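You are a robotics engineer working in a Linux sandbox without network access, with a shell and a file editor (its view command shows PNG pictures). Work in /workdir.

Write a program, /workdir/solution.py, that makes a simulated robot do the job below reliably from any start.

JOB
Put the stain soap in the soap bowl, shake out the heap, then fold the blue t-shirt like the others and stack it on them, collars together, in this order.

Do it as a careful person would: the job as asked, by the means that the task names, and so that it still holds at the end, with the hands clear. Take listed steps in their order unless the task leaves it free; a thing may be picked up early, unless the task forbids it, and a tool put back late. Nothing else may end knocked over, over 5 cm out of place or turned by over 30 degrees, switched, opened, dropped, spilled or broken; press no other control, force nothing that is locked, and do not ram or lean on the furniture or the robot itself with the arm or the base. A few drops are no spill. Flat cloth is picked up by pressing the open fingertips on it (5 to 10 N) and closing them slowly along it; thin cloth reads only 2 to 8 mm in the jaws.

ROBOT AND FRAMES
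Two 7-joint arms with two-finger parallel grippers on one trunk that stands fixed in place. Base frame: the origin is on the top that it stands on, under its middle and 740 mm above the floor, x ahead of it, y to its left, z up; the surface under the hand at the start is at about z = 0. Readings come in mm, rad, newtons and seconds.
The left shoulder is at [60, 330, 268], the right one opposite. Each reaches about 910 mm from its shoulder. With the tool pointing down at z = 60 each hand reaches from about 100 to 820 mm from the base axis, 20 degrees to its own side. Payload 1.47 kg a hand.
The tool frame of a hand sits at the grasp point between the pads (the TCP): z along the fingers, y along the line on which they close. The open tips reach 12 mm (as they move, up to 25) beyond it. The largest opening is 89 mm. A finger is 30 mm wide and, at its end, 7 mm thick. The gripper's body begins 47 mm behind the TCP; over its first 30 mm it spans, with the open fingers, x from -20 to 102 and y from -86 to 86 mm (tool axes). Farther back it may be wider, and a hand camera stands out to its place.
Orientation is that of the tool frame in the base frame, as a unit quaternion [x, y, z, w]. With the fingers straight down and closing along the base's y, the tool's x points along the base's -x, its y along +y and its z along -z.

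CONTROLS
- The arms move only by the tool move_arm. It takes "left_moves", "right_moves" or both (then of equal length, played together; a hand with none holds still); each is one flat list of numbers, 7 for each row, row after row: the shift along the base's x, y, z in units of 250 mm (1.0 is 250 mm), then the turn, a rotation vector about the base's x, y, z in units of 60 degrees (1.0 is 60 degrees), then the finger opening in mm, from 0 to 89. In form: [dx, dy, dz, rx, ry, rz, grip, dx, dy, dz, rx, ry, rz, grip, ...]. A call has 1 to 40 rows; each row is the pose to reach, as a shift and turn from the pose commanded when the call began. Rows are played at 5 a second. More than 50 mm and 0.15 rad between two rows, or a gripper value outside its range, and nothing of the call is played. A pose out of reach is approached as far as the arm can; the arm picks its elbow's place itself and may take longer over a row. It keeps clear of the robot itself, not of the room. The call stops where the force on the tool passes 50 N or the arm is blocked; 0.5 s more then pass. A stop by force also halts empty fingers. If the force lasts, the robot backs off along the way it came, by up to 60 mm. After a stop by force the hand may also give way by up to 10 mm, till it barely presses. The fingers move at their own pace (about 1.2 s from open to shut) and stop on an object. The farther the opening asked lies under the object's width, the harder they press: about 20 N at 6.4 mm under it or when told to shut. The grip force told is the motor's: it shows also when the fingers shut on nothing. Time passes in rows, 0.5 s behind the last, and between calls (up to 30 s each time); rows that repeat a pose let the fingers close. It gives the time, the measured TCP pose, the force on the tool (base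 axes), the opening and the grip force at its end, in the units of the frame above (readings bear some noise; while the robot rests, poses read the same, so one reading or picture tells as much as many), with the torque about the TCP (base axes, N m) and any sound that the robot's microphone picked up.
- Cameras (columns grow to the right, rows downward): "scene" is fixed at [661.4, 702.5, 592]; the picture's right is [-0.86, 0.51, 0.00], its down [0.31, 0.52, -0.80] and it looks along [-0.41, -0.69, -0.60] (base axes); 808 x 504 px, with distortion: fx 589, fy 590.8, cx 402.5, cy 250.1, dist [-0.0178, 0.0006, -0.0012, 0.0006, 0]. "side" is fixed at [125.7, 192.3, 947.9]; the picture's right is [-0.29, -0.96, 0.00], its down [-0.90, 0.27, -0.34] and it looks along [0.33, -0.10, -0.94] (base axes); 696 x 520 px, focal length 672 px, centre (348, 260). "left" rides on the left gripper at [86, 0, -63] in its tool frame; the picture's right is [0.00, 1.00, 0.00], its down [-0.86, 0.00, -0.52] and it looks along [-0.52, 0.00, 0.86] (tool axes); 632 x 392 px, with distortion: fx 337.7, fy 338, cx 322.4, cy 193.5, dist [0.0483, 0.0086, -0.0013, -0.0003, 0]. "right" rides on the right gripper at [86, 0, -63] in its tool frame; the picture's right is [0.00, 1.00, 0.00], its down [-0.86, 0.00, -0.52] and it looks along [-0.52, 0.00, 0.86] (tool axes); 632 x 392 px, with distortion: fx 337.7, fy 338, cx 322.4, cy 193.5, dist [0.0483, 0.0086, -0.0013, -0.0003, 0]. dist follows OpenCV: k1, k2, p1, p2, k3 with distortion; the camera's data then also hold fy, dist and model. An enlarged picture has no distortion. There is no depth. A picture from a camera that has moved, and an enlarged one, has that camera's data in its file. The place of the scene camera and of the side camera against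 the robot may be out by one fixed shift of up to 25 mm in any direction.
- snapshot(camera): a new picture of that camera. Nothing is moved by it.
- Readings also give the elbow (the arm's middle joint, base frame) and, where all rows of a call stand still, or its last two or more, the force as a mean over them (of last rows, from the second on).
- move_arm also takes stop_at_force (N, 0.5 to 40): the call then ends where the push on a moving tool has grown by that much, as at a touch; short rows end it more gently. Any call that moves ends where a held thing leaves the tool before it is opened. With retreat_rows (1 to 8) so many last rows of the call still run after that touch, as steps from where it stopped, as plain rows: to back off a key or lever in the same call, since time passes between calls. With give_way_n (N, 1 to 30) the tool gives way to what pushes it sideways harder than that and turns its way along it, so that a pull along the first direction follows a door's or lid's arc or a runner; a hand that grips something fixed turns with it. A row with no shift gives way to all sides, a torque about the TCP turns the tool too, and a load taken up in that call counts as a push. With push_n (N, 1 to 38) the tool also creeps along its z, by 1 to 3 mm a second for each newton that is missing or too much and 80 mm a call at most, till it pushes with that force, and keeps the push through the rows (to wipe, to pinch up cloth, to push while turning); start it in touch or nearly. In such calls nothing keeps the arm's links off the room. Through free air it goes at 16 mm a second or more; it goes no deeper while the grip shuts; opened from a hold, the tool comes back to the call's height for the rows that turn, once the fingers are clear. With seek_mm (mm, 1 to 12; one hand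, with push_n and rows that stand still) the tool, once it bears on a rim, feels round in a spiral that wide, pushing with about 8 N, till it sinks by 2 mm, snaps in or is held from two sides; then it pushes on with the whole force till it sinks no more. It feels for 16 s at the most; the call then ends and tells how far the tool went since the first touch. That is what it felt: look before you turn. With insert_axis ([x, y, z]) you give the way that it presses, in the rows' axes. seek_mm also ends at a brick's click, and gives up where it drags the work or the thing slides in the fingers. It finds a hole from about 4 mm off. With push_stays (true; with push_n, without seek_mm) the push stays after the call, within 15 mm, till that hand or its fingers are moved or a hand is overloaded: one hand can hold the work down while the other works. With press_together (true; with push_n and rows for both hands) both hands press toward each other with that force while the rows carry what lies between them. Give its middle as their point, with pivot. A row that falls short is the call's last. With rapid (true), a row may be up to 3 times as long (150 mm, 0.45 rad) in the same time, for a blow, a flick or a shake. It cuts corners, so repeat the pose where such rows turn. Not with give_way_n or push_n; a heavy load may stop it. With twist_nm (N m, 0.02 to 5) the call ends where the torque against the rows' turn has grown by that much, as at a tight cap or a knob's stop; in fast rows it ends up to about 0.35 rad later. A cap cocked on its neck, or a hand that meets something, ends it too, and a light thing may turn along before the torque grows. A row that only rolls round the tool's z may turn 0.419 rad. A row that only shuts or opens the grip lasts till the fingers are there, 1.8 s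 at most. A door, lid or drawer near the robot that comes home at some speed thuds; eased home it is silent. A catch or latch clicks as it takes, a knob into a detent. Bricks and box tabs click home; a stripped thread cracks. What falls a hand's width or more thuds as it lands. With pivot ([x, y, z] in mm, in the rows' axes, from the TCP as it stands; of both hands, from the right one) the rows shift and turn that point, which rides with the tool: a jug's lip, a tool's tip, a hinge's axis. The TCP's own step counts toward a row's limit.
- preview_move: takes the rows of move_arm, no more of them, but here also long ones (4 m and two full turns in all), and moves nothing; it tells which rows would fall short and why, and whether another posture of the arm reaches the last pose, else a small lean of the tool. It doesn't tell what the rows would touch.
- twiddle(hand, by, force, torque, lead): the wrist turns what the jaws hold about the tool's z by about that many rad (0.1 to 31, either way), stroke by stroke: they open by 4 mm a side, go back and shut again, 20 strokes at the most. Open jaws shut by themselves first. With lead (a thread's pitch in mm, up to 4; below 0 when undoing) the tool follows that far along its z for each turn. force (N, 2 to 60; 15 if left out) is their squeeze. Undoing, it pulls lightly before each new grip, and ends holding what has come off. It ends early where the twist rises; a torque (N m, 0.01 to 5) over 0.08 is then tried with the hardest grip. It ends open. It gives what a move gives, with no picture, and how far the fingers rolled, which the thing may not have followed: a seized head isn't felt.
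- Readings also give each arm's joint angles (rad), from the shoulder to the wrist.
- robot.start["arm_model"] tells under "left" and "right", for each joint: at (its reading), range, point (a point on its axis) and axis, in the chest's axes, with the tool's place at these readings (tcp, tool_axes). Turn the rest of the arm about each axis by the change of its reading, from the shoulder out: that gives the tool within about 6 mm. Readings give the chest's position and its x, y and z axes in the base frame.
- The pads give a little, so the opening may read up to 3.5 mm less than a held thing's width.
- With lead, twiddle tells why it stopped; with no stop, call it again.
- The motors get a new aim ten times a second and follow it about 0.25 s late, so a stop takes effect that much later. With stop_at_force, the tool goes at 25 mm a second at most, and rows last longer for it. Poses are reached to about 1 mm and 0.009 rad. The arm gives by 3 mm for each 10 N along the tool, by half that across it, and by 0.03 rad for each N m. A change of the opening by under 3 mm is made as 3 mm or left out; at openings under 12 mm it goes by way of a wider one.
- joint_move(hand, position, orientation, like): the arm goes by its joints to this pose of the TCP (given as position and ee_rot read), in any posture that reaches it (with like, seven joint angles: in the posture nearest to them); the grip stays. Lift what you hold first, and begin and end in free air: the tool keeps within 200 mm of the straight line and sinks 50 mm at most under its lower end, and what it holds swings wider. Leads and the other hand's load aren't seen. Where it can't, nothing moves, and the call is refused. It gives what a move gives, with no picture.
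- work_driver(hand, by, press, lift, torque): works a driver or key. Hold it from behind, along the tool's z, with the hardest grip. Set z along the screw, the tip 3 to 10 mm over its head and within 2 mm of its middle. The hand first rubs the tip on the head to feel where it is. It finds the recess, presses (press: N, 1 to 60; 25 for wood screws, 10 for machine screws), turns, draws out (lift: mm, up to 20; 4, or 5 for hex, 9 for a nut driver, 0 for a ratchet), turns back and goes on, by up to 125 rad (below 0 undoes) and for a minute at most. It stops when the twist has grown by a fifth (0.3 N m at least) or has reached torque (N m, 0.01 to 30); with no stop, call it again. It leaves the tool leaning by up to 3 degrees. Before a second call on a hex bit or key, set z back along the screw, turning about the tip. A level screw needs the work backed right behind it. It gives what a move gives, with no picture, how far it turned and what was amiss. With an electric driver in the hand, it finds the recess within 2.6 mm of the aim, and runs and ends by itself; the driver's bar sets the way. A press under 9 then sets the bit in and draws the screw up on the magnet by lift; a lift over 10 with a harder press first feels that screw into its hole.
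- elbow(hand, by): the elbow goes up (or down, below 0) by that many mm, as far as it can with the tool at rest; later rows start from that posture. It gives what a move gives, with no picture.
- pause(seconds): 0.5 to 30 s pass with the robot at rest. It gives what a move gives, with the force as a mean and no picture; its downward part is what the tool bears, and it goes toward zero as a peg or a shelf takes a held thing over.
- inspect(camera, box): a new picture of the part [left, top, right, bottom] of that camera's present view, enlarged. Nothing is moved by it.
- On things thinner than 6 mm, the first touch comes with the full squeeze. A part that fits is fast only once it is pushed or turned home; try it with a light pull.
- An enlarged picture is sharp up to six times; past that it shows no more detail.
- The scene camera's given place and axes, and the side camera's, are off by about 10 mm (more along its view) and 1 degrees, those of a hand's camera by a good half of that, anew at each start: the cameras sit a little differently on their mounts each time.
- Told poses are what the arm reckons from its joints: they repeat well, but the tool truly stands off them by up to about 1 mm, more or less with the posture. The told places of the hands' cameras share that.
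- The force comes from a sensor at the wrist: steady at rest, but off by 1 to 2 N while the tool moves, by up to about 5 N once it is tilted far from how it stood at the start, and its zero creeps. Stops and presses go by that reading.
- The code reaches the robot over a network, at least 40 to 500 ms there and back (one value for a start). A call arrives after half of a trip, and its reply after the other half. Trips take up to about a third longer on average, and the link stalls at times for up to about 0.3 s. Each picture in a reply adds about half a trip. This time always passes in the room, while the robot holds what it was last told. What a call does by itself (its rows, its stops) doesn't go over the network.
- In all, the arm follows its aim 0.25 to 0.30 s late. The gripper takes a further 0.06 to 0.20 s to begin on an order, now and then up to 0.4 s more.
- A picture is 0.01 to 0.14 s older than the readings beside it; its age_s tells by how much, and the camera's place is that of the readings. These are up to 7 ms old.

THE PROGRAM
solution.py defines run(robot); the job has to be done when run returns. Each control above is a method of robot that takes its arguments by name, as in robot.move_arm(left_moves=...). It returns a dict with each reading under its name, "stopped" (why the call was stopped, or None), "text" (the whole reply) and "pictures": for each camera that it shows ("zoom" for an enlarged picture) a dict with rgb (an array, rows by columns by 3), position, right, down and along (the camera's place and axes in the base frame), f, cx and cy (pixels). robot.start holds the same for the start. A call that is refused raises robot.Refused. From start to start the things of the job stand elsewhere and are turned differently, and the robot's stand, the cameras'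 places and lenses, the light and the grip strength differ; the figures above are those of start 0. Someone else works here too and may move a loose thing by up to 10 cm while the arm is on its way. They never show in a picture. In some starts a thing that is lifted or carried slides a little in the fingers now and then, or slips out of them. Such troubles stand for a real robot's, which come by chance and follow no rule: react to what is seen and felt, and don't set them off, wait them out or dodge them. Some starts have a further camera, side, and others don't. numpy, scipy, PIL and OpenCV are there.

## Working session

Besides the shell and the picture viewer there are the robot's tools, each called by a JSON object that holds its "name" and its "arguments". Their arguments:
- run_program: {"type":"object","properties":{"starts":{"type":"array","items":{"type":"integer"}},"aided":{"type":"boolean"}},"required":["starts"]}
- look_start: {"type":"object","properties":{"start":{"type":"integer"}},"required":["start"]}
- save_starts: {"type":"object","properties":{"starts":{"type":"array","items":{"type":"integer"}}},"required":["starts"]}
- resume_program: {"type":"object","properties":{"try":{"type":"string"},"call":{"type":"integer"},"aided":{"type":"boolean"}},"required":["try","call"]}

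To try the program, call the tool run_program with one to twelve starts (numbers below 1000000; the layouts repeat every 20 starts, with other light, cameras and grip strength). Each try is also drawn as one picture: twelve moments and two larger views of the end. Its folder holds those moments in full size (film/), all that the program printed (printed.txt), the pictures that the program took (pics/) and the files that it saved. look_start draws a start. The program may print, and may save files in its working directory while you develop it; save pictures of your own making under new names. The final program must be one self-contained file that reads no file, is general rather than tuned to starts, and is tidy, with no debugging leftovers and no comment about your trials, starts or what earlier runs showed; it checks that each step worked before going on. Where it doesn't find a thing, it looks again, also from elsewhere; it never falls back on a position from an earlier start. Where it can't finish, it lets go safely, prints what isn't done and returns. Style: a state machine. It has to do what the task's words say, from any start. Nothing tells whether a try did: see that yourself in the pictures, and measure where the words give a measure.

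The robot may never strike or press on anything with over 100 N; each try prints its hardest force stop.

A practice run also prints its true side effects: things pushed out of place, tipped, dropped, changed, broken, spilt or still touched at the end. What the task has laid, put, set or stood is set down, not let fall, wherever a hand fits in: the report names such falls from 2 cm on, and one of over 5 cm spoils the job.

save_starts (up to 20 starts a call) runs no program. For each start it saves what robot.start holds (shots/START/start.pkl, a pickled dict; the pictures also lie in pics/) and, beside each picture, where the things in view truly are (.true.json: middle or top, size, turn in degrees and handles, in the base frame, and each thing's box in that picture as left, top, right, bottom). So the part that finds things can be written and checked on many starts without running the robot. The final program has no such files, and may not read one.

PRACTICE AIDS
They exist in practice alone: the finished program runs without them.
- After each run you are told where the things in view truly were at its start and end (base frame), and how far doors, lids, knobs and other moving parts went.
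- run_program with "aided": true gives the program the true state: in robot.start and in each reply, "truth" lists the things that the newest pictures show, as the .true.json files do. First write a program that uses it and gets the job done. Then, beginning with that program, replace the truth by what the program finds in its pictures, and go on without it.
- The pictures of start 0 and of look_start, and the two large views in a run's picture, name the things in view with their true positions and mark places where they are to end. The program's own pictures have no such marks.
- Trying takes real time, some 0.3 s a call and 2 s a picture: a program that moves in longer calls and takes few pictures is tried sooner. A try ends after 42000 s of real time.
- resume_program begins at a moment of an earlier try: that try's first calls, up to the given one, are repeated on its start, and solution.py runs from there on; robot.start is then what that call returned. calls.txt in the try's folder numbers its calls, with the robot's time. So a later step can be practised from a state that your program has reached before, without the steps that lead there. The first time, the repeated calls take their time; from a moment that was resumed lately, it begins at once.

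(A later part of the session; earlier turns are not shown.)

```bash
cd /workdir; cat src/d_hands.py
```

```text
LEANS = ((0, 0), (20, 2), (35, 6), (-15, 3))        # leans of the tool about the closing line, with their costs
FEASIBLE = 40.0                                     # a plan that costs more is not carried out


class Style:
    """How cloth is pinched and let go; lengths in mm."""

    def __init__(self, bite, thick=3.0, land=12.0, loss=0.0, follow=45.0, rise=3.0, diagonal=False):
        self.bite, self.diagonal = bite, diagonal   # the jaws' opening; whether they close across a corner
        self.thick, self.land = thick, land         # the cloth's height at the pinch; the fingertips' at the end
        self.loss = loss                            # the length that the pinch gathers up
        self.follow, self.rise = follow, rise       # how far the loosened fingers go on, and up

    def pinch(self, edge, out, side=None):
        """The point and closing heading for an edge facing `out`, by a corner on its `side` if there is one."""
        inset = self.bite / 2 - 7
        if side is None:
            return edge - inset * out, heading(out)
        return edge - inset * out - 17 * side, heading(out + self.diagonal * side)


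HEAP = Style(45, thick=15, land=14, follow=0)
FETCH = Style(45, thick=45, land=25, follow=0)
HEM_LAY = Style(45, land=12, follow=20)
FLAP_HEM = Style(45, land=12, loss=36)
FLAP_SLEEVE = Style(45, thick=5, land=20, loss=20)
HALF = Style(45, thick=10, land=24, loss=15, diagonal=True)
PACKET = Style(70, thick=18, land=PILE_HEIGHT + 27, loss=32, follow=40, rise=30)


def touching(xy, z, turn, opening=0.0):
    """The pose in which the lowest corner of a fingertip is at height z."""
    x, y, _ = abs(turn.as_matrix()[2])
    return at(xy, z + 13 * x + (opening / 2 + 5) * y), turn


def backed(pose, by):
    """The pose drawn back along the fingers."""
    return pose[0] - by * pose[1].apply([0, 0, 1]), pose[1]


def leaving(xy, way, turn, style):
    """The last poses of a path: down, on along `way` while the cloth slides out, and up."""
    end = xy + style.follow * way
    return [touching(xy, style.land, turn, 16), touching(end, style.land + style.rise, turn, 16), (at(end, style.land + 110), turn)]


class Hands:
    """Plans and carries out the ways of handling the shirt."""

    def __init__(self, rig):
        self.rig = rig

    def clear_of(self, pinch):
        """The pinch, moved away from the bowl and the pile as far as the fingers need."""
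        point, closing = pinch
        for outside, _ in self.rig.obstacles:
            away = outside(point + np.eye(2)) - outside(point)
            point = point + np.clip(CLEAR - outside(point), 0, 60) * away
        return point, closing

    def take(self, plan):
        """Presses the open fingertips on the cloth and shuts them; gives the plan as it is then followed."""
        rig = self.rig
        plan = rig.begin(plan, max(o.style.bite for o in plan.options.values()))
        rig.move({h: [(o.path[1][0] + [0, 0, o.style.thick + 4], o.path[1][1])] for h, o in plan.options.items()})
        wait = 4 + int(max(o.style.thick for o in plan.options.values()) / 4)
        rig.play({h: [(rig.pose[h], rig.grip[h])] * wait + [(rig.pose[h], 0)] for h in plan.hands}, push_n=7)
        if any(rig.pose[h][0][2] - o.path[1][0][2] > max(o.style.thick, 17) for h, o in plan.options.items()):
            raise Trouble('the fingers did not get down')
        self.check_hold(plan)
        return plan

    def check_hold(self, plan):
        if min(self.rig.opening(hand) for hand in plan.hands) < .8:
            raise Trouble('no cloth in the jaws')

    def release(self, ends):
        """Loosens the jaws at the first of three poses, lets the cloth slide out up to the second and rises."""
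        rows = {}
        for hand, (first, second, third) in ends.items():
            loose = max(self.rig.opening(hand) + 11, 16)
            rows[hand] = ([(first, loose), (between(first, second, .5), loose), (second, loose), (second, loose + 14)]
                          + [(between(second, third, k / 3), loose + 14) for k in (1, 2, 3)])
        self.rig.play(rows)

    def carry_out(self, plan, pause=None):
        """Pinches, follows the paths, with a stop before the pose `pause` for the cloth to hang still, and lets go."""
        plan = self.take(plan)
        for first, last in ((2, pause), (pause, -2)) if pause else ((2, -2),):
            self.rig.move(plan.part(first, last), step=35)
            self.check_hold(plan)
        self.release(plan.part(-3))

    def lay_path(self, hand, way, spot, span, style):
        """Picks up a point, hangs the shirt out and draws it down over the table toward the spot."""
        point, camera, lean, turn, pitch, last_lean, far = way
        over = lambda along, z: at(spot.point(along, SIDE[hand] * span / 2), z)
        bearing = heading(over(350, 0)[:2] - self.rig.arms[hand].base)
        toward = bearing - np.clip(wrap(bearing - spot.angle), -20, 20)
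        first, high, last = tool(camera, lean), tool(camera + turn, pitch, toward), tool(camera + turn, last_lean)
        return [(at(point, 170), first), touching(point, 0, first), (at(point, 170), first), (over(250, 610), high),
                (over(far, 540), high), (over(far - 40, 420), high), (over(250, 170), tool(camera + turn, 20, toward)),
                (over(80, 50), last)] + leaving(over(10, 0)[:2], -spot.axes[0], last, style)

    def plan_lay(self, pinches, spot, style, span=None):
        """The pinches are the left hand's and the right one's: with a span the hem's corners, else any two points."""
        turn = wrap(spot.angle + 90 - heading(pinches[0][0] - pinches[1][0]))

        def options(hand, pinch, far):
            (point, closing), found = self.clear_of(pinch), []
            for flip, (lean, cost), (last, more), pitch, extra in itertools.product(
                    (90, -90), LEANS, LEANS[::3], (40, 58), (0,) if span else (0, 45, -45)):
                way = point, closing + flip, lean, turn + extra, pitch, last, far
                cost += more + abs(extra) / 20 + (540 - far) / 20 * bool(span) + max(abs(turn) - 100, 0) / 2
                found.append(Option(self.lay_path(hand, way, spot, span or 450, style), cost, way=way, style=style, span=span))
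            return found

        return cheapest(self.rig.choose({hand: options(hand, pinch, far) for hand, pinch in zip(HANDS, pinches)})
                        for far in ((540, 460) if span else (480,)) if abs(turn) <= 140)

    def lay(self, plan, spot):
        """Lifts the shirt by two points, pulls it taut, shakes it and lays it down."""
        rig, plan = self.rig, self.take(plan)
        part = lambda width, first, last=None: {h: self.lay_path(h, o.way, spot, width, o.style)[first:last]
                                                for h, o in plan.options.items()}
        apart, span = lambda: norm(rig.pose['left'][0] - rig.pose['right'][0]), plan.options['left'].span
        rig.move(part(span or min(apart() + 70, 400), 2, 4), step=80)
        self.check_hold(plan)
        if not span:
            rig.move(part(465, 3, 4), stop_at_force=2.5)
            span = apart() - 15
        swings = [at(along * spot.axes[0], z) for along, z in ((0, 0), (70, -40), (-50, -10), (70, -40), (-50, -10), (70, -40), (0, 0))]
        rig.play({h: [((pose[0] + swing, pose[1]), 0) for swing in swings] for h, (pose,) in part(span, 3, 4).items()}, rapid=True)
        self.check_hold(plan)
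        rig.move(part(span, 4, 9), step=70)
        self.release(part(span, 8))

    def plan_fetch(self, point, z, spot):
        """One hand lifts the shirt by a point at height z and draws it down over the spot."""
        def options(hand, _):
            found, base = [], self.rig.arms[hand].base
            for turn, (lean, cost) in itertools.product((0, 45, -45, 90, -90), LEANS):
                first = tool(heading(point - base) + turn, lean, heading(point - base))
                high, last = (tool(heading(spot.point(300, 0) - base), k) for k in (35, 10))
                path = [(at(point, z + 170), first), touching(point, z, first), (at(point, z + 200), first),
                        (at(point, 520), tool(heading(point - base) + turn, 40, heading(point - base))), (at(spot.point(300, 0), 520), high)]
                found.append(Option(path + leaving(spot.point(140, 0), -spot.axes[0], last, FETCH), cost + abs(turn) / 45, style=FETCH))
            return found

        return self.rig.assign([point], options)

    def plan_fold(self, jobs):
        """Each job (pinch, landing point, style) takes cloth over a fold line in an arc."""
        def options(hand, job):
            (start, closing), end, style = job
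            radius, way, found = norm(end - start) / 2, (end - start) / norm(end - start), []
            turn = -2 * wrap(closing - heading(way), 180) * style.diagonal
            for flip, (lean, cost), (last_lean, more) in itertools.product((90, -90), LEANS, LEANS):
                first, last = tool(closing + flip, lean), tool(closing + flip + turn, last_lean)
                arc = [(at(start + (end - start) * s, 8 + radius * k + style.land * s), between((start, first), (end, last), s)[1])
                       for s, k in ((.12, .4), (.35, .7), (.6, .66), (.85, .3))]
                path = [(at(start, 130), first), touching(start, 0, first)] + arc + leaving(end, way, last, style)
                found.append(Option(path, cost + more, style=style))
            return found

        return self.rig.assign(jobs, options)

    def plan_carry(self, packet, edges, pile):
        """Hangs the packet from two points of its collar end and lays it on the pile, fold first.

        At the pinch, at the touch-down and at the end each tool has a tilt toward the fold, a roll and a twist.
        Where the pile's far edge is out of reach, the packet hangs askew and touches down with one corner."""
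        sides = dict(zip(HANDS, (1, -1) if abs(wrap(pile.angle)) < 60 else (-1, 1)))
        toward = sides[max(HANDS, key=lambda hand: norm(pile.centre - self.rig.arms[hand].base))]
        wanted, spread = np.array([12, 0, 0, 25, 0, 0, 22, 0, 0]), np.array([5, 9, 9, 22, 25, 14, 18, 22, 12])

        def option(hand, x, skew):
            def turn(frame, tilt, roll, twist):
                return tool(frame.angle + 90 * sides[hand] + twist, np.hypot(tilt, roll), frame.angle + heading((tilt, roll)))

            def hung(share, rise):
                ahead = unit(pile.angle + toward * skew * share)
                hanging = share * max((pile.point(packet.length / 2, k * packet.width / 2) - end) @ ahead for k in (1, -1))
                return at(end + hanging * ahead, PILE_HEIGHT + hanging + rise), turn(pile, *(share * x[3:6] + (1 - share) * x[6:]))

            start = PACKET.pinch(edges[sides[hand]], -packet.axes[0])[0]
            along, across = packet.local(start) + [PACKET.loss, 0]
            end, length, first = pile.point(along, across), packet.length / 2 - along, turn(packet, *x[:3])
            lifted, over = (at(start + length * packet.axes[0], length + 40), turn(packet, 20, *x[1:3])), hung(1, 45)
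            middle = between(lifted, over, .5)
            path = [(at(start, 140), first), touching(start, 0, first), (at(start + 15 * packet.axes[0], 45), first), lifted,
                    (middle[0] + [0, 0, 30], middle[1]), over, hung(1, 0), hung(.5, 12)]
            off = (x - wanted - [0, 0, 0, 0, 0, x[2], 0, 0, x[2]]) / spread
            return Option(path + leaving(end, -pile.axes[0], turn(pile, *x[6:]), PACKET), off @ off + skew / 4, x=x, style=PACKET, skew=skew)

        def guesses(hand):
            leans = []
            for along in (packet.length / 2, 60 - packet.length / 2):
                out = pile.point(along, 74 * sides[hand]) - self.rig.arms[hand].base
                leans.append(np.clip((norm(out) - 665) / 3.2, 15, 70) * unit(heading(out) - pile.angle))
            return [np.r_[8, 0, twist, *(leans[0] + [more, 0]), twist, *(leans[1] + [more, 0]), twist]
                    for twist in (0, 20, -20) for more in (0, 15)]

        plans = []
        for skew in (0, 12, 24):
            if cheapest(plans).cost > 20 + skew / 2:
                plan = self.rig.choose({h: [option(h, x, skew) for x in guesses(h)] for h in HANDS})
                plans.append(self.rig.refine(plan, lambda hand, x: option(hand, x, skew), spread))
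        return cheapest(plans)
```

```bash
cd /workdir; cat src/e_job.py
```

```text
# Half outlines, from the hands' end on, of the room needed: by the flat shirt, by the shirt held by any two points,
# and by the shirt laid down only to change hands.
FLAT = [(-30, 160), (0, 178), (250, 178), (280, 212), (365, 268), (450, 170), (490, 60)]
SHAKEN = [(-45, 225), (100, 215), (370, 185)]
TURNED = [(-30, 160), (0, 178), (300, 200), (420, 120)]
HALF_WIDTH = 102.0


class Job:
    """The state machine. A state either looks and decides, or acts; it returns the next state, or None at the end."""
    MAX_STEPS, MAX_LIFTS, MAX_FOLDINGS = 90, 16, 3

    def __init__(self, robot):
        self.rig = Rig(robot)
        self.eyes, self.hands = Eyes(self.rig), Hands(self.rig)
        self.soap = self.bowl = self.pile = self.cloth = self.shirt_at = None
        self.spot = self.rough_spot = None          # where the shirt is to be folded, and where shaken out
        self.frame = self.shape = None              # the hem's place and heading; the box of the folded shirt
        self.soap_done = self.stacked = False
        self.count = collections.Counter()

    def run(self):
        state = self.survey
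        after_trouble = {self.shake_out: self.size_up, self.lay_flat: self.size_up, self.fetch: self.size_up,
                         self.fold_side: self.check_sides, self.fold_half: self.check_sides, self.stack: self.check_packet}
        for _ in range(self.MAX_STEPS):
            try:
                state = state()
            except Trouble as trouble:
                print('Trouble in %s: %s' % (state.__name__, trouble))
                self.let_go()
                state = after_trouble.get(state, self.survey)
            if state is None:
                break
        self.let_go()
        for done, what in ((self.soap_done, 'the soap is not in its bowl'), (self.stacked, 'the blue shirt is not neatly on the pile')):
            if not done:
                print('Not done:', what)

    def attempt(self, name, limit):
        self.count[name] += 1
        return self.count[name] <= limit

    def let_go(self):
        """Sets down whatever the hands hold, a shirt that hangs from one hand on the free table, and takes them clear."""
        rig = self.rig
        holding = [h for h in HANDS if rig.grip[h] < 14 and rig.opening(h) > rig.grip[h] + .8]
        upright = lambda hand: tool(heading(rig.pose[hand][1].apply([1, 0, 0])))

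        def bring_back():
            if len(holding) == 1 and self.rough_spot and rig.pose[holding[0]][0][2] > 110:
                (hand,), self.shirt_at = holding, self.rough_spot.point(200, 0)
                rig.rest([OTHER[hand]])
                rig.move({hand: [(at(self.rough_spot.point(260, 0), rig.pose[hand][0][2]), rig.pose[hand][1]),
                                 (at(self.rough_spot.point(100, 0), 100), upright(hand))]})

        def lower():
            if holding and max(rig.pose[h][0][2] for h in holding) > 110:
                rig.move({h: [(at(rig.pose[h][0], 110), upright(h))] for h in holding})
            if holding and min(rig.pose[h][0][2] for h in holding) > 25:
                rig.move({h: [touching(rig.pose[h][0], 6, rig.pose[h][1])] for h in holding}, stop_at_force=4)

        def open_up():
            for hand in holding:
                rig.set_grip([hand], min(rig.opening(hand) + 16, 89))

        def rise():
            low = [h for h in HANDS if rig.pose[h][0][2] < 110]
            if low:
                rig.shift(low, np.array([0, 0, 120.0]))

        for step in (bring_back, lower, open_up, rise, rig.rest):
            try:
                step()
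            except Trouble as trouble:
                print('Trouble in letting go:', trouble)

    def survey(self):
        """Finds all the things from a round of views."""
        if not self.attempt('survey', 5):
            return None
        views, table = self.eyes.look_round(25 * (self.count['survey'] - 1)), self.eyes.table
        patch = Patch(table.centre, (table.length / 2, table.width / 2), 2.5, table.angle)
        blue = patch.blobs(sum(view.colours(patch, 20)['blue'].astype(int) for view in views) > 1, 8000)
        self.pile = find_pile(views, patch, table) or self.pile
        if not self.soap_done:
            self.bowl, self.soap = find_bowl(views, patch, table), find_soap(views, patch, table)
        if self.bowl is None or not self.soap or not self.pile or not blue:
            return self.survey
        self.shirt_at = patch.xy[blue[0]].mean(0)
        self.soap_done = norm(self.soap.centre - self.bowl) < 35 or self.soap_done
        return self.choose_spots if self.soap_done else self.put_soap

    def plan_soap(self):
        soap, bowl, heap = self.soap, self.bowl, self.shirt_at
        across = unit(heading(bowl - soap.centre) + 90)
        vias = [(soap.centre + bowl) / 2 + k * across for k in (0, 80, -80, 160, -160)]
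        via = min(vias, key=lambda p: max(220 - norm(p - heap), 0) + max(230 - p[0], 0) + max(self.eyes.table.outside(p) + 120, 0))
        passing = np.r_[np.linspace(soap.centre, via, 6)[1:], np.linspace(via, bowl, 6)]
        z = 110 if norm(passing - heap).min() > 170 else 185

        def options(hand, _):
            found = []
            for flip, (lean, cost), turn in itertools.product((0, 180), LEANS, (0, 45, -45, 90, -90, 135, -135)):
                first, middle, last = (tool(soap.angle + flip + k * turn, lean) for k in (0, .5, 1))
                grasp, inside = touching(soap.centre, 4, first), touching(bowl, 9, last)
                found.append(Option([backed(grasp, 185), grasp, (at(soap.centre, z), first), (at(via, z), middle),
                                     backed(inside, 155), inside], cost + abs(turn) / 90))
            return found

        return self.rig.assign([soap], options)

    def put_soap(self):
        if not self.attempt('soap', 6):
            return None
        rig, plan = self.rig, self.plan_soap()
        (hand, option), = plan.options.items()
        _, (_, turn), lift, via, _, (_, last) = option.path
        rig.approach(plan, 72)
        for close in (False, True):
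            seen = find_soap([self.eyes.shoot(hand)], Patch(self.soap.centre, 180, 1.5), self.eyes.table)
            if not seen or norm(seen.centre - self.soap.centre) > 12 or abs(wrap(seen.angle - self.soap.angle, 180)) > 14:
                rig.move({hand: [lift]})
                return self.check_soap
            if not close:
                self.soap = seen
                rig.move({hand: [backed(touching(seen.centre, 4, turn), 46)]}, step=40)
        grasp = touching(self.soap.centre, 4, turn)
        rig.move({hand: [grasp]}, stop_at_force=8)
        if rig.pose[hand][0][2] < grasp[0][2] + 10:
            rig.set_grip([hand], 10)
        try:
            if 18 < rig.opening(hand) < 55:
                rig.move({hand: [lift, via]})
                self.lower_soap(hand, last)
        except Trouble as trouble:
            print('Trouble in carrying the soap:', trouble)
        self.let_go()
        return self.check_soap

    def lower_soap(self, hand, turn):
        """Finds the bowl under the hand and sets the soap down in it; after an early touch it looks once more."""
        rig = self.rig
        for last_try in (False, True):
            rig.move({hand: [backed(touching(self.bowl, 9, turn), 155)]})
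            bowl = find_bowl([self.eyes.shoot(hand)], Patch(self.bowl, 200, 2.0), self.eyes.table)
            self.bowl = self.bowl if bowl is None else bowl
            inside = touching(self.bowl, 9, turn)
            rig.move({hand: [backed(inside, 40)]})
            rig.move({hand: [inside]}, stop_at_force=4)
            if last_try or rig.pose[hand][0][2] < inside[0][2] + 20:
                rig.set_grip([hand], min(rig.opening(hand) + 13, 89))
                return rig.move({hand: [backed(inside, 130)]})

    def check_soap(self):
        for place in (self.bowl, self.soap.centre):
            view, patch = self.eyes.above(place, 520), Patch(place, 400, 2.0)
            bowl, soap = find_bowl([view], patch, self.eyes.table), find_soap([view], patch, self.eyes.table)
            self.bowl = self.bowl if bowl is None else bowl
            if soap:
                self.soap, self.soap_done = soap, norm(soap.centre - self.bowl) < 35
                return self.choose_spots if self.soap_done else self.put_soap
        return self.survey

    def look(self, z=4.0, height=690.0):
        """Looks at the shirt from above, again from another place if it isn't seen whole; notes where the bowl is now."""
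        angle = self.frame.angle if self.frame else 0.0
        for turn in (0, 45, -45):
            view = self.eyes.above(self.shirt_at, height, angle + turn)
            self.cloth = Cloth(view, self.eyes.table, z)
            off, self.shirt_at = norm(self.cloth.centre - self.shirt_at), self.cloth.centre
            if self.cloth.whole and off < 150:
                break
            height = 690.0
        bowl = find_bowl([view], Patch(self.bowl, 220, 2.0), self.eyes.table)
        self.bowl = self.bowl if bowl is None else bowl
        return self.cloth

    def hazard(self, points):
        """The price of cloth at these points: off the table, or near the bowl, the pile or the robot's feet."""
        over = lambda x: np.maximum(x, 0).max(-1) ** 2 / 40
        return (over(self.eyes.table.outside(points) + 5) + 2 * over(BOWL_RADIUS + 40 - norm(points - self.bowl))
                + over(25 - self.pile.outside(points)) + over(130 - norm(points))
                + sum(over(160 - norm(points - arm.base)) for arm in self.rig.arms.values()))

    def flap_jobs(self, frame, side, hem, sleeve, half=(HALF_WIDTH, HALF_WIDTH)):
        """The pinches that take the hem's corner and the sleeve over a line along the body."""
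        out, jobs = side * frame.axes[1], []
        for point, beside, style, line in ((hem, -frame.axes[0], FLAP_HEM, half[0]), (sleeve, None, FLAP_SLEEVE, half[1])):
            pinch = self.hands.clear_of(style.pinch(point, out, beside))
            jobs.append((pinch, pinch[0] - (2 * ((pinch[0] - frame.centre) @ out - line) - style.loss) * out, style))
        return jobs

    @staticmethod
    def half_jobs(frame, length, shoulders):
        """The pinches that take both shoulders over to the hem."""
        jobs = []
        for side, shoulder in zip((1, -1), shoulders):
            pinch = HALF.pinch(shoulder, frame.axes[0], side * frame.axes[1])
            along, across = frame.local(pinch[0])
            jobs.append((pinch, frame.point(length - along + HALF.loss, across), HALF))
        return jobs

    def plan_hem_lay(self, body, turn_over, spot, cloth=None):
        """Takes the hem's corners, with the hands swapped if the shirt is to be turned over."""
        pinches = []
        for side in (1, -1):
            corner = body.point(0, side * body.width / 2)
            if cloth:
                missing = (cloth.corner(body, 0, side * body.width / 2) - corner) @ body.axes.T * [1, -side]
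                corner = corner + np.clip(missing - 2, 0, 20) * [1, -side] @ body.axes
            pinches.append(self.hands.clear_of(HEM_LAY.pinch(corner, -body.axes[0], side * body.axes[1])))
        return self.hands.plan_lay(pinches[::-1] if turn_over else pinches, spot, HEM_LAY, min(norm(pinches[0][0] - pinches[1][0]), 314))

    def best_place(self, half, angles, rehearse):
        """Where to lay the shirt: clear of everything, at an angle of low price, and with the steps from there in reach."""
        half = np.array(half, float)
        corners = np.r_[half, half[::-1] * [1, -1], half[:1]]
        outline = np.concatenate([np.linspace(a, b, 5) for a, b in zip(corners, corners[1:])])
        outline = np.r_[outline, outline[::2] * [1, .6], outline[::2] * [1, .2]]
        places = np.stack(np.meshgrid(np.arange(150, 620, 10.0), np.arange(-340, 340, 10.0)), -1).reshape(-1, 2)
        found = []
        for angle, price in angles.items():
            points = places[:, None] + outline @ [unit(angle), unit(angle + 90)]
            cost = self.hazard(points) + price + (norm(points.mean(1) - [420, 0]) / 90) ** 2
            for _ in range(3):
                best = cost.argmin()
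                found.append((cost[best], Box(places[best], angle, 0, HEM)))
                cost[norm(places - places[best]) < 45] = np.inf
        place, least = None, np.inf
        for cost, candidate in sorted(found, key=lambda f: f[0])[:24]:
            if cost + 10 < least:
                cost += rehearse(candidate, least - cost)
                place, least = (candidate, cost) if cost < least or not place else (place, least)
        return place

    def rehearse_folding(self, spot, budget):
        """What it would cost to lay and fold the shirt with its hem at the spot, as far as the budget goes."""
        hands, cost = self.hands, 0.0
        plans = [lambda: hands.plan_fold(self.half_jobs(spot, 480, [spot.point(455, side * HALF_WIDTH) for side in (1, -1)]))]
        plans += [lambda side=side: hands.plan_fold(self.flap_jobs(spot, side, spot.point(0, side * 176), spot.point(365, side * 255)))
                  for side in (1, -1)]
        plans += [lambda: self.plan_hem_lay(Box(spot.point(330, 0), spot.angle + 180, 0, HEM), True, spot)]
        for plan in plans:
            cost += plan().cost if cost < budget else 0
        return cost

    def rehearse_shaking(self, place, _):
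        pinches = [(place.point(200, side * 100), place.angle) for side in (1, -1)]
        return (self.hands.plan_lay(pinches, place, HEAP).cost
                + self.plan_hem_lay(Box(place.point(350, 0), place.angle + 180, 0, HEM), True, self.spot).cost)

    def choose_spots(self):
        self.rig.obstacles = [(lambda xy: norm(xy - self.bowl) - BOWL_RADIUS, BOWL_HEIGHT), (lambda xy: self.pile.outside(xy), PILE_HEIGHT)]
        angles = range(-40, 101, 10)
        self.spot = self.best_place(FLAT, {a: (wrap(a - self.pile.angle) / 21) ** 2 for a in angles}, self.rehearse_folding)
        self.rough_spot = self.best_place(SHAKEN, {a: (a / 20) ** 2 for a in angles}, self.rehearse_shaking)
        return self.size_up

    def size_up(self):
        """Looks at how the shirt lies and picks the step that suits it."""
        cloth = self.look(height=690.0 if self.frame else 450.0)
        if self.pile.outside(cloth.centre) < 0:
            return self.check_stack
        body = cloth.body()
        if body and not body.face_up and abs(wrap(body.angle - self.spot.angle)) < 35:
            neck, edges, slack = cloth.neck(body), cloth.edges(body, (60, 140, 220)), 5 * self.count['rough lay']
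            if norm(neck - body.centre) > 478 - 2 * slack and (edges[1] + edges[-1]).min() > 340 - slack:
                self.frame = Box(body.centre, heading(neck - body.centre), norm(neck - body.centre), body.width)
                self.count['folding'] += 1
                self.count['flap'] = self.count['half'] = self.count['carry'] = self.count['rough lay'] = 0
                return self.fold_side
            self.count['rough lay'] = min(self.count['rough lay'] + 1, 3)
        return self.open_out

    def open_out(self):
        """Has the shirt lifted, by its hem if that shows."""
        if not self.attempt('lift', self.MAX_LIFTS):
            return None
        return self.lay_flat if self.cloth.body() else self.shake_out

    def shake_out(self):
        """Lifts the shirt by two of its ends, or by the nearest points to them that are in reach; now and then by others."""
        cloth, pairs, plans = self.cloth, [], []
        self.count['shake'] += 1
        for a, b in cloth.tips()[self.count['shake'] % 4 == 0:][:3]:
            near = [(tip, point) for tip, other in ((a, b), (b, a)) for point in cloth.beside(other, tip)[:4]]
            pairs += [(a, b)] + sorted(near, key=lambda pair: min(norm(pair[1] - a), norm(pair[1] - b)))
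        for rank, pair in enumerate(pairs):
            if cheapest(plans).cost > 12 + 5 * rank:
                pinches = [cloth.pinch(tip) for tip in pair]
                plans += [self.hands.plan_lay(order, self.rough_spot, HEAP) for order in (pinches, pinches[::-1])]
        if cheapest(plans).cost > 2 * FEASIBLE:
            return self.fetch
        self.frame, self.shirt_at = self.rough_spot, self.rough_spot.point(200, 0)
        self.hands.lay(cheapest(plans), self.rough_spot)
        return self.size_up

    def fetch(self):
        """Brings the shirt to the middle with one hand, from the pile or from where two hands don't reach it."""
        inner = self.cloth.points[self.cloth.depth(self.cloth.points) > min(25, self.cloth.field.max() - 3)]
        on_pile = self.pile.outside(inner) < -35
        inner = inner[on_pile if on_pile.any() else self.pile.outside(inner) > min(CLEAR, self.pile.outside(inner).max() - 3)]
        point = inner[norm(inner - self.rough_spot.point(150, 0)).argmin()]
        plan = self.hands.plan_fetch(point, PILE_HEIGHT * on_pile.any(), self.rough_spot)
        if plan.cost > 2 * FEASIBLE or not self.attempt('fetch', 5):
            return None
        self.frame, self.shirt_at = self.rough_spot, self.rough_spot.point(250, 0)
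        self.hands.carry_out(plan)
        return self.survey if on_pile.any() else self.size_up

    def lay_flat(self):
        """Lays the shirt face down by its hem; first sideways, where the hands would have to cross for that."""
        body, spot = self.cloth.body(), self.spot
        plan = self.plan_hem_lay(body, body.face_up, spot, self.cloth)
        if plan.cost > 1.5 * FEASIBLE:
            def first_lay(place):
                """The cost of both lays and the plan of the first, which may turn the shirt over or leave that to the second."""
                laid = Box(place.point(-25, 0), place.angle, 0, HEM)
                firsts = {over: self.plan_hem_lay(body, over, place, self.cloth) for over in (False, True)}
                return min(((first.cost + self.plan_hem_lay(laid, body.face_up != over, self.spot).cost, first)
                            for over, first in firsts.items()), key=lambda pair: pair[0])

            spot = self.best_place(TURNED, {a: 0 for a in range(-120, 121, 15)}, lambda place, _: first_lay(place)[0])
            plan = first_lay(spot)[1]
        if plan.cost > 1.5 * FEASIBLE:
            return self.shake_out
        self.frame, self.shirt_at = spot, spot.point(240, 0)
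        self.hands.lay(plan, spot)
        return self.size_up

    def sides_out(self):
        """The cloth's reach to each side along the body, and for each side whether its hem and its sleeve are still out."""
        edges = self.cloth.edges(self.frame, np.linspace(25, self.frame.length - 60, 12))
        return edges, {side: (edges[side][0] > HALF_WIDTH + 35, edges[side][7:].max() > HALF_WIDTH + 45) for side in (1, -1)}

    def fold_side(self):
        """Folds in a side that is still out, with both hands at once where they can."""
        frame, (edges, out) = self.frame, self.sides_out()
        side = 1 if any(out[1]) else -1
        other = edges[-side][[1, -2]] if not any(out[-side]) else np.full(2, HALF_WIDTH)
        jobs = self.flap_jobs(frame, side, frame.point(0, side * edges[side][0]), self.cloth.sleeve(frame, side),
                              HALF_WIDTH + np.clip((HALF_WIDTH - other) / 2, -6, 6))
        jobs = [job for job, needed in zip(jobs, out[side]) if needed]
        plan = self.hands.plan_fold(jobs)
        if plan.cost > 1.5 * FEASIBLE:
            plan = self.hands.plan_fold(jobs[-1:])
        if plan.cost > 1.5 * FEASIBLE:
            return self.open_out
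        self.shirt_at = frame.point(frame.length / 2, 0)
        self.hands.carry_out(plan)
        return self.check_sides

    def excess(self, frame, lengths, widths, beyond):
        """Puts a box round the cloth; tells by how much it misses these sizes, or cloth sticks out farther than `beyond`."""
        box = self.shape = square_up(self.cloth.patch, self.cloth.mask, frame.angle)
        return max(lengths[0] - box.length, box.length - lengths[1], widths[0] - box.width, box.width - widths[1],
                   box.outside(self.cloth.outline).max() - beyond)

    def last_folding(self):
        return self.count['folding'] >= self.MAX_FOLDINGS or self.count['lift'] > self.MAX_LIFTS - 3

    def good_enough(self, excess):
        """Whether to go on with a fold; when the tries run out, a nearly right one has to do."""
        return excess < 15 * self.last_folding()

    def check_sides(self):
        cloth, frame = self.look(6), self.frame
        if norm(cloth.neck(frame) - frame.point(frame.length, 0)) > 35:
            return self.size_up
        if np.any(list(self.sides_out()[1].values())):
            return self.fold_side if self.attempt('flap', 4) else self.open_out
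        neat = self.good_enough(self.excess(frame, (450, 510), (180, 236), 22))
        return self.fold_half if neat and self.attempt('half', 3) else self.open_out

    def fold_half(self):
        cloth, strip = self.cloth, self.shape
        frame = Box(strip.point(-strip.length / 2, 0), strip.angle, 0, strip.width)
        length = frame.local(cloth.neck(frame))[0]
        plan = self.hands.plan_fold(self.half_jobs(frame, length, [cloth.corner(frame, length - 25, side * strip.width / 2) for side in (1, -1)]))
        if plan.cost > 1.5 * FEASIBLE:
            return self.open_out
        self.hands.carry_out(plan)
        self.shirt_at = frame.point(length / 4, 0)
        return self.check_packet

    def packet_excess(self, frame):
        """How far the cloth is from a packet of the pile's size with half of the print in the middle of its far end."""
        excess = self.excess(frame, (218, 262), (192, 240), 15)
        along, across = self.shape.local(self.cloth.patch.xy[self.cloth.motif]).T
        return max(excess, 15 - along.min(), abs(across.mean()) - 25) if len(along) > 2500 else np.inf

    def check_packet(self):
        """Looks once more at the pile, and then at the folded shirt."""
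        view = self.eyes.above(self.pile.centre, 520)
        self.pile = find_pile([view], Patch(self.pile.centre, 300, 2.0), self.eyes.table) or self.pile
        if self.pile.outside(self.look(14, 520).centre) < 0:
            return self.check_stack
        return self.stack if self.good_enough(self.packet_excess(self.frame)) and self.attempt('carry', 3) else self.size_up

    def stack(self):
        packet = self.shape
        plan = self.hands.plan_carry(packet, {side: self.cloth.end(packet, side * 74, -1) for side in (1, -1)}, self.pile)
        if plan.cost > 4 * FEASIBLE:
            return None
        self.hands.carry_out(plan, pause=6)
        self.frame, self.shirt_at = self.pile, self.pile.centre
        return self.check_stack

    def check_stack(self):
        """Measures the shirt against the pile; takes it off again for another folding if it doesn't fit."""
        self.look(PILE_HEIGHT + 14, 520)
        if self.packet_excess(self.pile) < 0:
            corners = lambda box: np.array([box.point(a * box.length / 2, b * box.width / 2) for a in (1, -1) for b in (1, -1)])
            self.stacked = abs(self.pile.local(corners(self.shape)) - self.pile.local(corners(self.pile))).max() < 26
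        return None if self.stacked or self.last_folding() else self.fetch


def run(robot):
    Job(robot).run()
```

```bash
cd /workdir; cat src/dev_log.py src/v015.py; cat dev/t_sol.py; cat tools/fake3.py; ls dev tools runs | head -150
```

```text
# ---- development only
import os, time, traceback, json, pickle
START = int(os.getcwd().split('start')[-1].split('_')[0]) if '_start' in os.getcwd() else int(os.environ.get('START', 0))
LOG = open('log.txt', 'a') if '_start' in os.getcwd() else None
T0 = time.time(); EV = []; CAP = 6000
def log(*a): print(*a, file=LOG, flush=True)
def r0(v): return np.round(np.array(v, float)).astype(int).tolist()
def event(kind, **kw):
    EV.append(dict(kind=kind, **kw))
    if LOG: pickle.dump(EV, open('events.pkl', 'wb'))
def box(b): return b and [round(float(v), 1) for v in (*b.centre, b.angle, b.length, b.width)]
class Spy:
    def __init__(s, robot):
        s.r = robot; s.start = s.last = robot.start; s.Refused = robot.Refused; s.n = 0; s.truth = {}; s.note(robot.start); s.state = s.tag = ''
    def note(s, L):
        for t in L.get('truth') or []: s.truth[t['name']] = t
    def __getattr__(s, name):
        def call(**kw):
            t = time.time(); s.n += 1
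            try: L = getattr(s.r, name)(**kw)
            except s.Refused as e: log(' ', s.n, name, 'REFUSED', e); raise
            if name == 'preview_move':
                log('  preview', L['text'][:300].replace('\n', ' ')); return L
            s.note(L); head = '  %d %s t %.1f real %.0f' % (s.n, name, L.get('time_s', 0), time.time() - t)
            if name in ('snapshot', 'inspect'):
                b = [x for x in L.get('truth') or [] if 'blue' in x['name']]; cam = kw['camera']; p = L['pictures'][cam]
                if LOG:
                    cv2.imwrite('v%03d.png' % s.n, np.ascontiguousarray(p['rgb'][..., ::-1]))
                    log(head, cam, s.tag, {k: (b[0].get(k) if k in ('lies_open', 'top_z') else r0(b[0].get(k, 0))) for k in ('own_corners', 'neck', 'lies_open', 'top_z')} if b else '')
                event('pic', n=s.n, camera=cam, state=s.state, tag=s.tag, opening=s.last.get(cam + '_opening'), data={k: v for k, v in p.items() if k != 'rgb'}, truth=L.get('truth'))
            else:
                s.last = L; hs = [h for h in HANDS if h + '_moves' in kw or kw.get('hand') == h] or HANDS
                n = len(kw.get(hs[0] + '_moves', [])) // 7
                odd = [l for l in L['text'].split('\n') if any(w in l for w in ('reach', 'meet', 'short', 'sound', 'thud'))]
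                if LOG: log(head, n or '', {k: v for k, v in kw.items() if k in ('push_n', 'stop_at_force', 'rapid')} or '', *['%s %s %s %s' % (h[0].upper(), r0(L[h + '_position']), L[h + '_opening'], L[h + '_force']) for h in hs], L['stopped'] or '', odd or '', '| q', *[np.round(L[h + '_joint angles'], 1).tolist() for h in hs])
            return L
        return call
    def thing(s, name): return [t for k, t in s.truth.items() if name in k][0]
    def extra(s, tag, *cameras):
        s.tag = tag
        for c in cameras: s.snapshot(camera=c)
        s.tag = ''
def hook(obj, name, before=None, after=None):
    f = getattr(obj, name)
    def g(*a, **k):
        if before: before(*a, **k)
        r = f(*a, **k)
        if after: after(r, *a, **k)
        return r
    g.__name__ = name; setattr(obj, name, g)
STATES = 'survey put_soap check_soap size_up shake_out fetch lay_flat fold_side check_sides fold_half check_packet stack check_stack'.split()
def instrument(J, R):
    def enter(name):
        def f():
            R.state = name; log('STATE', name, 'n', R.n, 't', R.last.get('time_s'), 'real %.0f' % (time.time() - T0), time.strftime('%H:%M:%S'))
            if time.time() - T0 > CAP and name in ('shake_out', 'fetch'): raise TimeoutError
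        return f
    for name in STATES: hook(J, name, enter(name))
    def surveyed(r):
        e = J.eyes; event('calib', green=e.green, errors=e.errors, table=box(e.table), bowl=J.bowl, pile=box(J.pile), soap=box(J.soap))
        log('found bowl', J.bowl, 'soap', box(J.soap), 'pile', box(J.pile), 'table', box(e.table))
    hook(J, 'survey', after=surveyed)
    hook(J, 'choose_spots', after=lambda r: (log('spot', box(J.spot), box(J.rough_spot)), event('spot', box=box(J.spot), rough=box(J.rough_spot))))
    hook(J, 'look', after=lambda c, *a, **k: event('look', n=R.n, state=R.state, frame=box(J.frame), z=a[0] if a else 4))
    hook(J, 'let_go', lambda: log('let_go'))
    def taking(plan, *a):
        log('take cost %.1f' % plan.cost, {h: (r0(o.path[1][0]), r0(heading(o.path[1][1].apply([1, 0, 0]))), r0(np.degrees(np.arccos(min(1, -o.path[1][1].apply([0, 0, 1])[2])))), '->', r0(o.path[-3][0]), r0(getattr(o, 'x', [])), getattr(o, 'skew', '')) for h, o in plan.options.items()})
        event('take', n=R.n, state=R.state, paths={h: [(p[0], p[1].as_quat()) for p in o.path] for h, o in plan.options.items()}, styles=[vars(o.style).copy() for o in plan.options.values()], cost=plan.cost, pile=box(J.pile), shape=box(J.shape))
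    hook(J.rig, 'begin', after=taking)
    hook(J, 'excess', after=lambda r, *a: (log('MEASURE', R.state, box(J.shape), 'out %.0f' % J.shape.outside(J.cloth.outline).max(), 'excess %.0f' % r, 'pile', box(J.pile), 'rel', r0(J.pile.local(J.shape.centre))), event('measure', n=R.n, state=R.state, shape=box(J.shape), pile=box(J.pile), excess=r)))
    hook(J.hands, 'release', lambda ends: event('release', n=R.n, ends={h: [(p[0], p[1].as_quat()) for p in path] for h, path in ends.items()}))
def run(robot):
    R = Spy(robot); J = Job(R); instrument(J, R); vary(J, R)
    try: J.run()
    except TimeoutError: log('CAP'); print('cap')
    except Exception: log(traceback.format_exc()); print('crash')
    log('END', R.last.get('time_s'), 'real %.0f' % (time.time() - T0))
def vary(J, R):
    global CAP
    CAP = 6500
    hook(J.hands, 'release', lambda ends: R.extra('held', 'scene', *ends) if LOG and R.state in ('stack', 'fetch') else None)
    def last(r):
        if r is None: R.tag = 'end'; J.eyes.above(J.pile.centre, 330); R.tag = ''
    hook(J, 'check_stack', after=last)
import os,sys; os.chdir('/workdir'); n=int(sys.argv[1]); os.environ['START']=str(n)
exec(open('/workdir/dev/lib.py').read()); exec(open('/workdir/tools/fake3.py').read())
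G={'__name__':'solution'}; exec(compile(open('solution.py').read(),'solution.py','exec'),G); R=Fake3(n); G['run'](R)
B=Box.around(R.pts); print('FAKE END',n,r0(R.pile.local(B.centre)),r0([B.length,B.width]))
"""Kinematics + flat rendered world with a scripted shirt, for catching code errors. exec after dev/lib.py"""
import sys; sys.path.insert(0,'/workdir/tools')
from fake import Fake
exec(open('/workdir/dev/t_spot.py').read().split("if __name__")[0].split('\n',1)[1])
class Fake3(Fake):
    def __init__(s,n,truth=True):
        super().__init__(n); T,s.bowl,s.pile,s.table=layout(n%20); rng=np.random.default_rng(n); s.rng=rng
        so=T.get('stain soap'); s.soap=Box(so['centre'][:2],so['yaw'],70,45) if so else Box((500,-100),20,70,45)
        b=T['blue painting t-shirt']; s.F=Box(b['centre'][:2],heading(np.array(b['neck'][:2])-b['centre'][:2]),0,0)
        s.P=Patch((450,0),(800,1000),2.); t=ndimage.gaussian_filter(rng.normal(size=s.P.shape),3); t2=ndimage.gaussian_filter(rng.normal(size=s.P.shape),8)
        s.tex=(1+.04*t/t.std()+.04*t2/t2.std())[...,None].astype(np.float32)
        s.set_poly([(118,-9),(100,-20),(96,-45),(70,-60),(65,-92),(22,-100),(-40,-85),(-90,-45),(-129,8),(-85,50),(-8,78),(60,70)],s.F); s.stage='heap'; s.motif=np.zeros(len(s.pts),bool)
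        s.pinch=None; s.has_soap=None; s.cam=s.start['pictures']; s.st.pop('pictures'); s.start['pictures']=s.cam
    def set_poly(s,poly,F):
        g=np.stack(np.meshgrid(np.arange(-140,520,1.3),np.arange(-290,290,1.3)),-1).reshape(-1,2)
        m=cv2.fillPoly(np.zeros((800,700),np.uint8),[(np.array(poly)+[200,350])[:,::-1].astype(np.int32)],1); c=(g+[200,350]).astype(int); s.mat=g[m[c[:,0],c[:,1]]>0]; s.pts=F.centre+s.mat@F.axes
    def tip(s,h):
        p,R=s.C[h].fk(s.q[h])[:2]; return p+24*R[:,2]
    def rep(s):
        r=super().rep(); r['stopped']=None; return r
    def move_arm(s,**kw):
        H=[h for h in HANDS if h+'_moves' in kw]; before={h:s.tip(h) for h in HANDS}
        if 'stop_at_force' in kw and s.pinch and len(H)==2:
            for h in H: kw[h+'_moves']=kw[h+'_moves'][:7]
        if 'push_n' in kw:
            for h in H: kw[h+'_moves']=[0,0,(8+45*(s.pile.outside(before[h][:2])<0)-before[h][2])/250/2,0,0,0,45,0,0,(8+45*(s.pile.outside(before[h][:2])<0)-before[h][2])/250,0,0,0,0]
        r=super().move_arm(**kw); g={h:kw[h+'_moves'][-1] for h in H}
        if 'push_n' in kw and max(g.values())==0: s.pinch={h:s.tip(h)[:2] for h in H}; s.top=0
        elif s.pinch:
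            s.top=max(s.top,*[s.tip(h)[2] for h in H])
            if max(g.values())>5: s.drop({h:before[h][:2] for h in s.pinch}); s.pinch=None
        for h in H:
            if g[h]==10 and norm(s.tip(h)[:2]-s.soap.centre)<15 and s.tip(h)[2]<30: s.has_soap=h
            if s.has_soap==h:
                s.soap=Box(s.tip(h)[:2],s.soap.angle,70,45)
                if g[h]>45: s.has_soap=None
                else: s.st[h+'_opening']=44.
            if s.pinch and h in s.pinch: s.st[h+'_opening']=3.
        return s.rep()
    def preview_move(s,**kw): return {'text':'every row is in reach'}
    def drop(s,E):
        S=s.pinch; half=[(0,176),(250,176),(280,210),(365,266),(450,170),(490,60),(470,0)]; full=half+[(x,-y) for x,y in half[::-1]]
        if max(norm(S[h]-E[h]) for h in S)<5: return
        if len(E)==1 and max(norm(S[h]-E[h]) for h in S)>200 and s.stage=='packet':
            s.set_poly([(118,-9),(100,-20),(96,-45),(70,-60),(65,-92),(22,-100),(-40,-85),(-90,-45),(-129,8),(-85,50),(-8,78),(60,70)],Box(list(E.values())[0]+[100,0],0,0,0)); s.stage='heap'; s.motif=np.zeros(len(s.pts),bool)
        elif s.top>400:
            mid=(E['left']+E['right'])/2; a=heading(E['left']-E['right'])-90+s.rng.normal()*2
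            if s.stage!='up':
                s.set_poly([(0,172),(230,175),(350,240),(360,190),(330,0),(360,-190),(350,-240),(230,-175),(0,-172)],Box(mid+350*unit(a),a+180+s.rng.normal()*6,0,0)); s.stage='up'
                s.motif=(abs(s.mat[:,0]-270)<45)&(abs(s.mat[:,1])<55)
            else:
                s.set_poly(full,Box(mid-10*unit(a),a,0,0)); s.stage='flat'; s.motif=np.zeros(len(s.pts),bool); s.layer=np.zeros(len(s.pts))
        elif s.stage=='packet':
            a,g=(heading(P['left']-P['right']) for P in (S,E)); A,G=Box((S['left']+S['right'])/2,a,0,0),Box((E['left']+E['right'])/2,g,0,0)
            s.pts=G.centre+A.local(s.pts)@G.axes-(32+float(os.environ.get('OFF',0)))*s.pile.axes[0]; os.environ['OFF']='0'
        else:
            M=[(S[h]+E[h])/2+(E[h]-S[h])/norm(E[h]-S[h])*10 for h in S]; w=sum(S[h]-E[h] for h in S); w=w/norm(w); long=abs(w@(s.pts[s.mat[:,0]>400].mean(0)-s.pts[s.mat[:,0]<50].mean(0)))>300
            if len(M)==2: n=unit(heading(M[0]-M[1])+90); w=n*np.sign(n@w)
            d=(s.pts-M[0])@w; s.pts=s.pts-2*np.maximum(d,0)[:,None]*w
            if long: s.stage='packet'; s.motif=(d>0)&(abs(s.mat[:,0]-280)<45)&(abs(s.mat[:,1])<55)
        print('   fake:',s.stage)
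    def snapshot(s,camera):
        if camera=='scene': return {'pictures':{'scene':s.cam['scene']},'text':''}
        p,R=s.C[camera].fk(s.q[camera])[:2]; pic=dict(s.cam[camera]); A=np.array([[0,1,0],[-.8547,0,-.519],[-.519,0,.8547]])@R.T
        pic.update(position=p+R@[86,0,-63],right=A[0],down=A[1],along=A[2]); u=np.stack(np.meshgrid(np.arange(632.),np.arange(392.)),-1).reshape(-1,1,2)
        if not hasattr(s,'fl'): s.fl={}
        if camera not in s.fl: s.fl[camera]=cv2.undistortPoints(u,np.array([[pic['f'],0,pic['cx']],[0,pic['fy'],pic['cy']],[0,0,1]]),np.array(pic['dist']))[:,0]
        ray=(np.c_[s.fl[camera],np.ones(len(u))]@A).reshape(392,632,3); ray[...,2]=np.minimum(ray[...,2],-1e-3)
        on=lambda z: pic['position'][:2]+ray[...,:2]*((z-pic['position'][2])/ray[...,2:])
        im=np.zeros((392,632,3),np.float32)+[110,92,80]; xy=on(0); im[s.table.outside(xy)<-10]=[105,128,96]; im*=s.P.read(s.tex[...,0],xy)[...,None]
        def cloth(sel,z):
            m=np.zeros(s.P.shape,np.uint8); c=((s.pts[sel]-s.P.corner)/2).round().astype(int); m[c[:,0],c[:,1]]=1; return s.P.read(m,on(z))>.5
        im[norm(on(35)-s.bowl)<63]=[200,195,190]; im[s.soap.outside(on(12))<0]=[215,190,110]
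        xy=on(35); im[s.pile.outside(xy)<0]=[165,70,62]; im[(norm(xy-s.pile.point(100,0))<55)&(s.pile.outside(xy)<0)]=[205,195,185]
        z=51 if s.pile.outside(s.pts.mean(0))<0 else 4; im[cloth(slice(None),z)]=[62,108,150]; im[cloth(s.motif,z)]=[205,195,185]
        pic['rgb']=np.clip(im+s.rng.normal(size=im.shape)*1.5,0,255).astype(np.uint8); s.lastpic=pic['rgb']
        return {'pictures':{camera:pic},'text':''}
dev:
c_cloth_old.py
cal008.json
cal1.py
chroma.py
e1.py
e2.py
e3.py
heaps.py
heaps1.py
held.py
hems.py
kin.py
lib.py
lib0.py
lib1.py
mos.py
packs.py
sheet_looks.py
stacks.py
strips.py
t1.py
t2.py
t_body2.py
t_body3.py
t_carry.py
t_checks.py
t_fake.py
t_heap.py
t_masks.py
t_pk.py
t_plan.py
t_sol.py
t_spot.py
t_st.py
t_st2.py
t_survey.py
xs.py

runs:
002_start0
003_start12
004_start10
004_start13
004_start17
004_start19
004_start6
004_start9
005_start119
005_start139
005_start159
005_start179
005_start19
005_start199
005_start219
005_start239
005_start39
005_start59
005_start79
005_start99
006_start119
006_start139
006_start159
006_start179
006_start19
006_start199
006_start219
006_start239
006_start39
006_start59
006_start79
006_start99
007_start19
008_start23
008_start25
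008_start259
008_start26
008_start27
008_start28
008_start29
008_start30
008_start31
008_start33
008_start34
008_start35
009_start40
009_start41
009_start42
009_start43
009_start44
009_start45
009_start46
009_start47
009_start48
009_start49
010_start279
010_start50
010_start51
010_start52
010_start53
010_start54
010_start55
010_start56
010_start57
010_start58
011_start60
011_start61
011_start62
011_start63
011_start64
011_start67
011_start69
011_start72
011_start73
011_start75
011_start76
011_start78
012_start63
013_start63
014_start63
015_start80
015_start81
015_start82
015_start83
015_start85
015_start87
015_start88
015_start90
015_start92
015_start95
015_start96
015_start98

tools:
build.sh
fake.py
fake2.py
fake3.py
geo.py
mont.py
pic.py
stages.py
xbuild.sh
zoomlook.py
```

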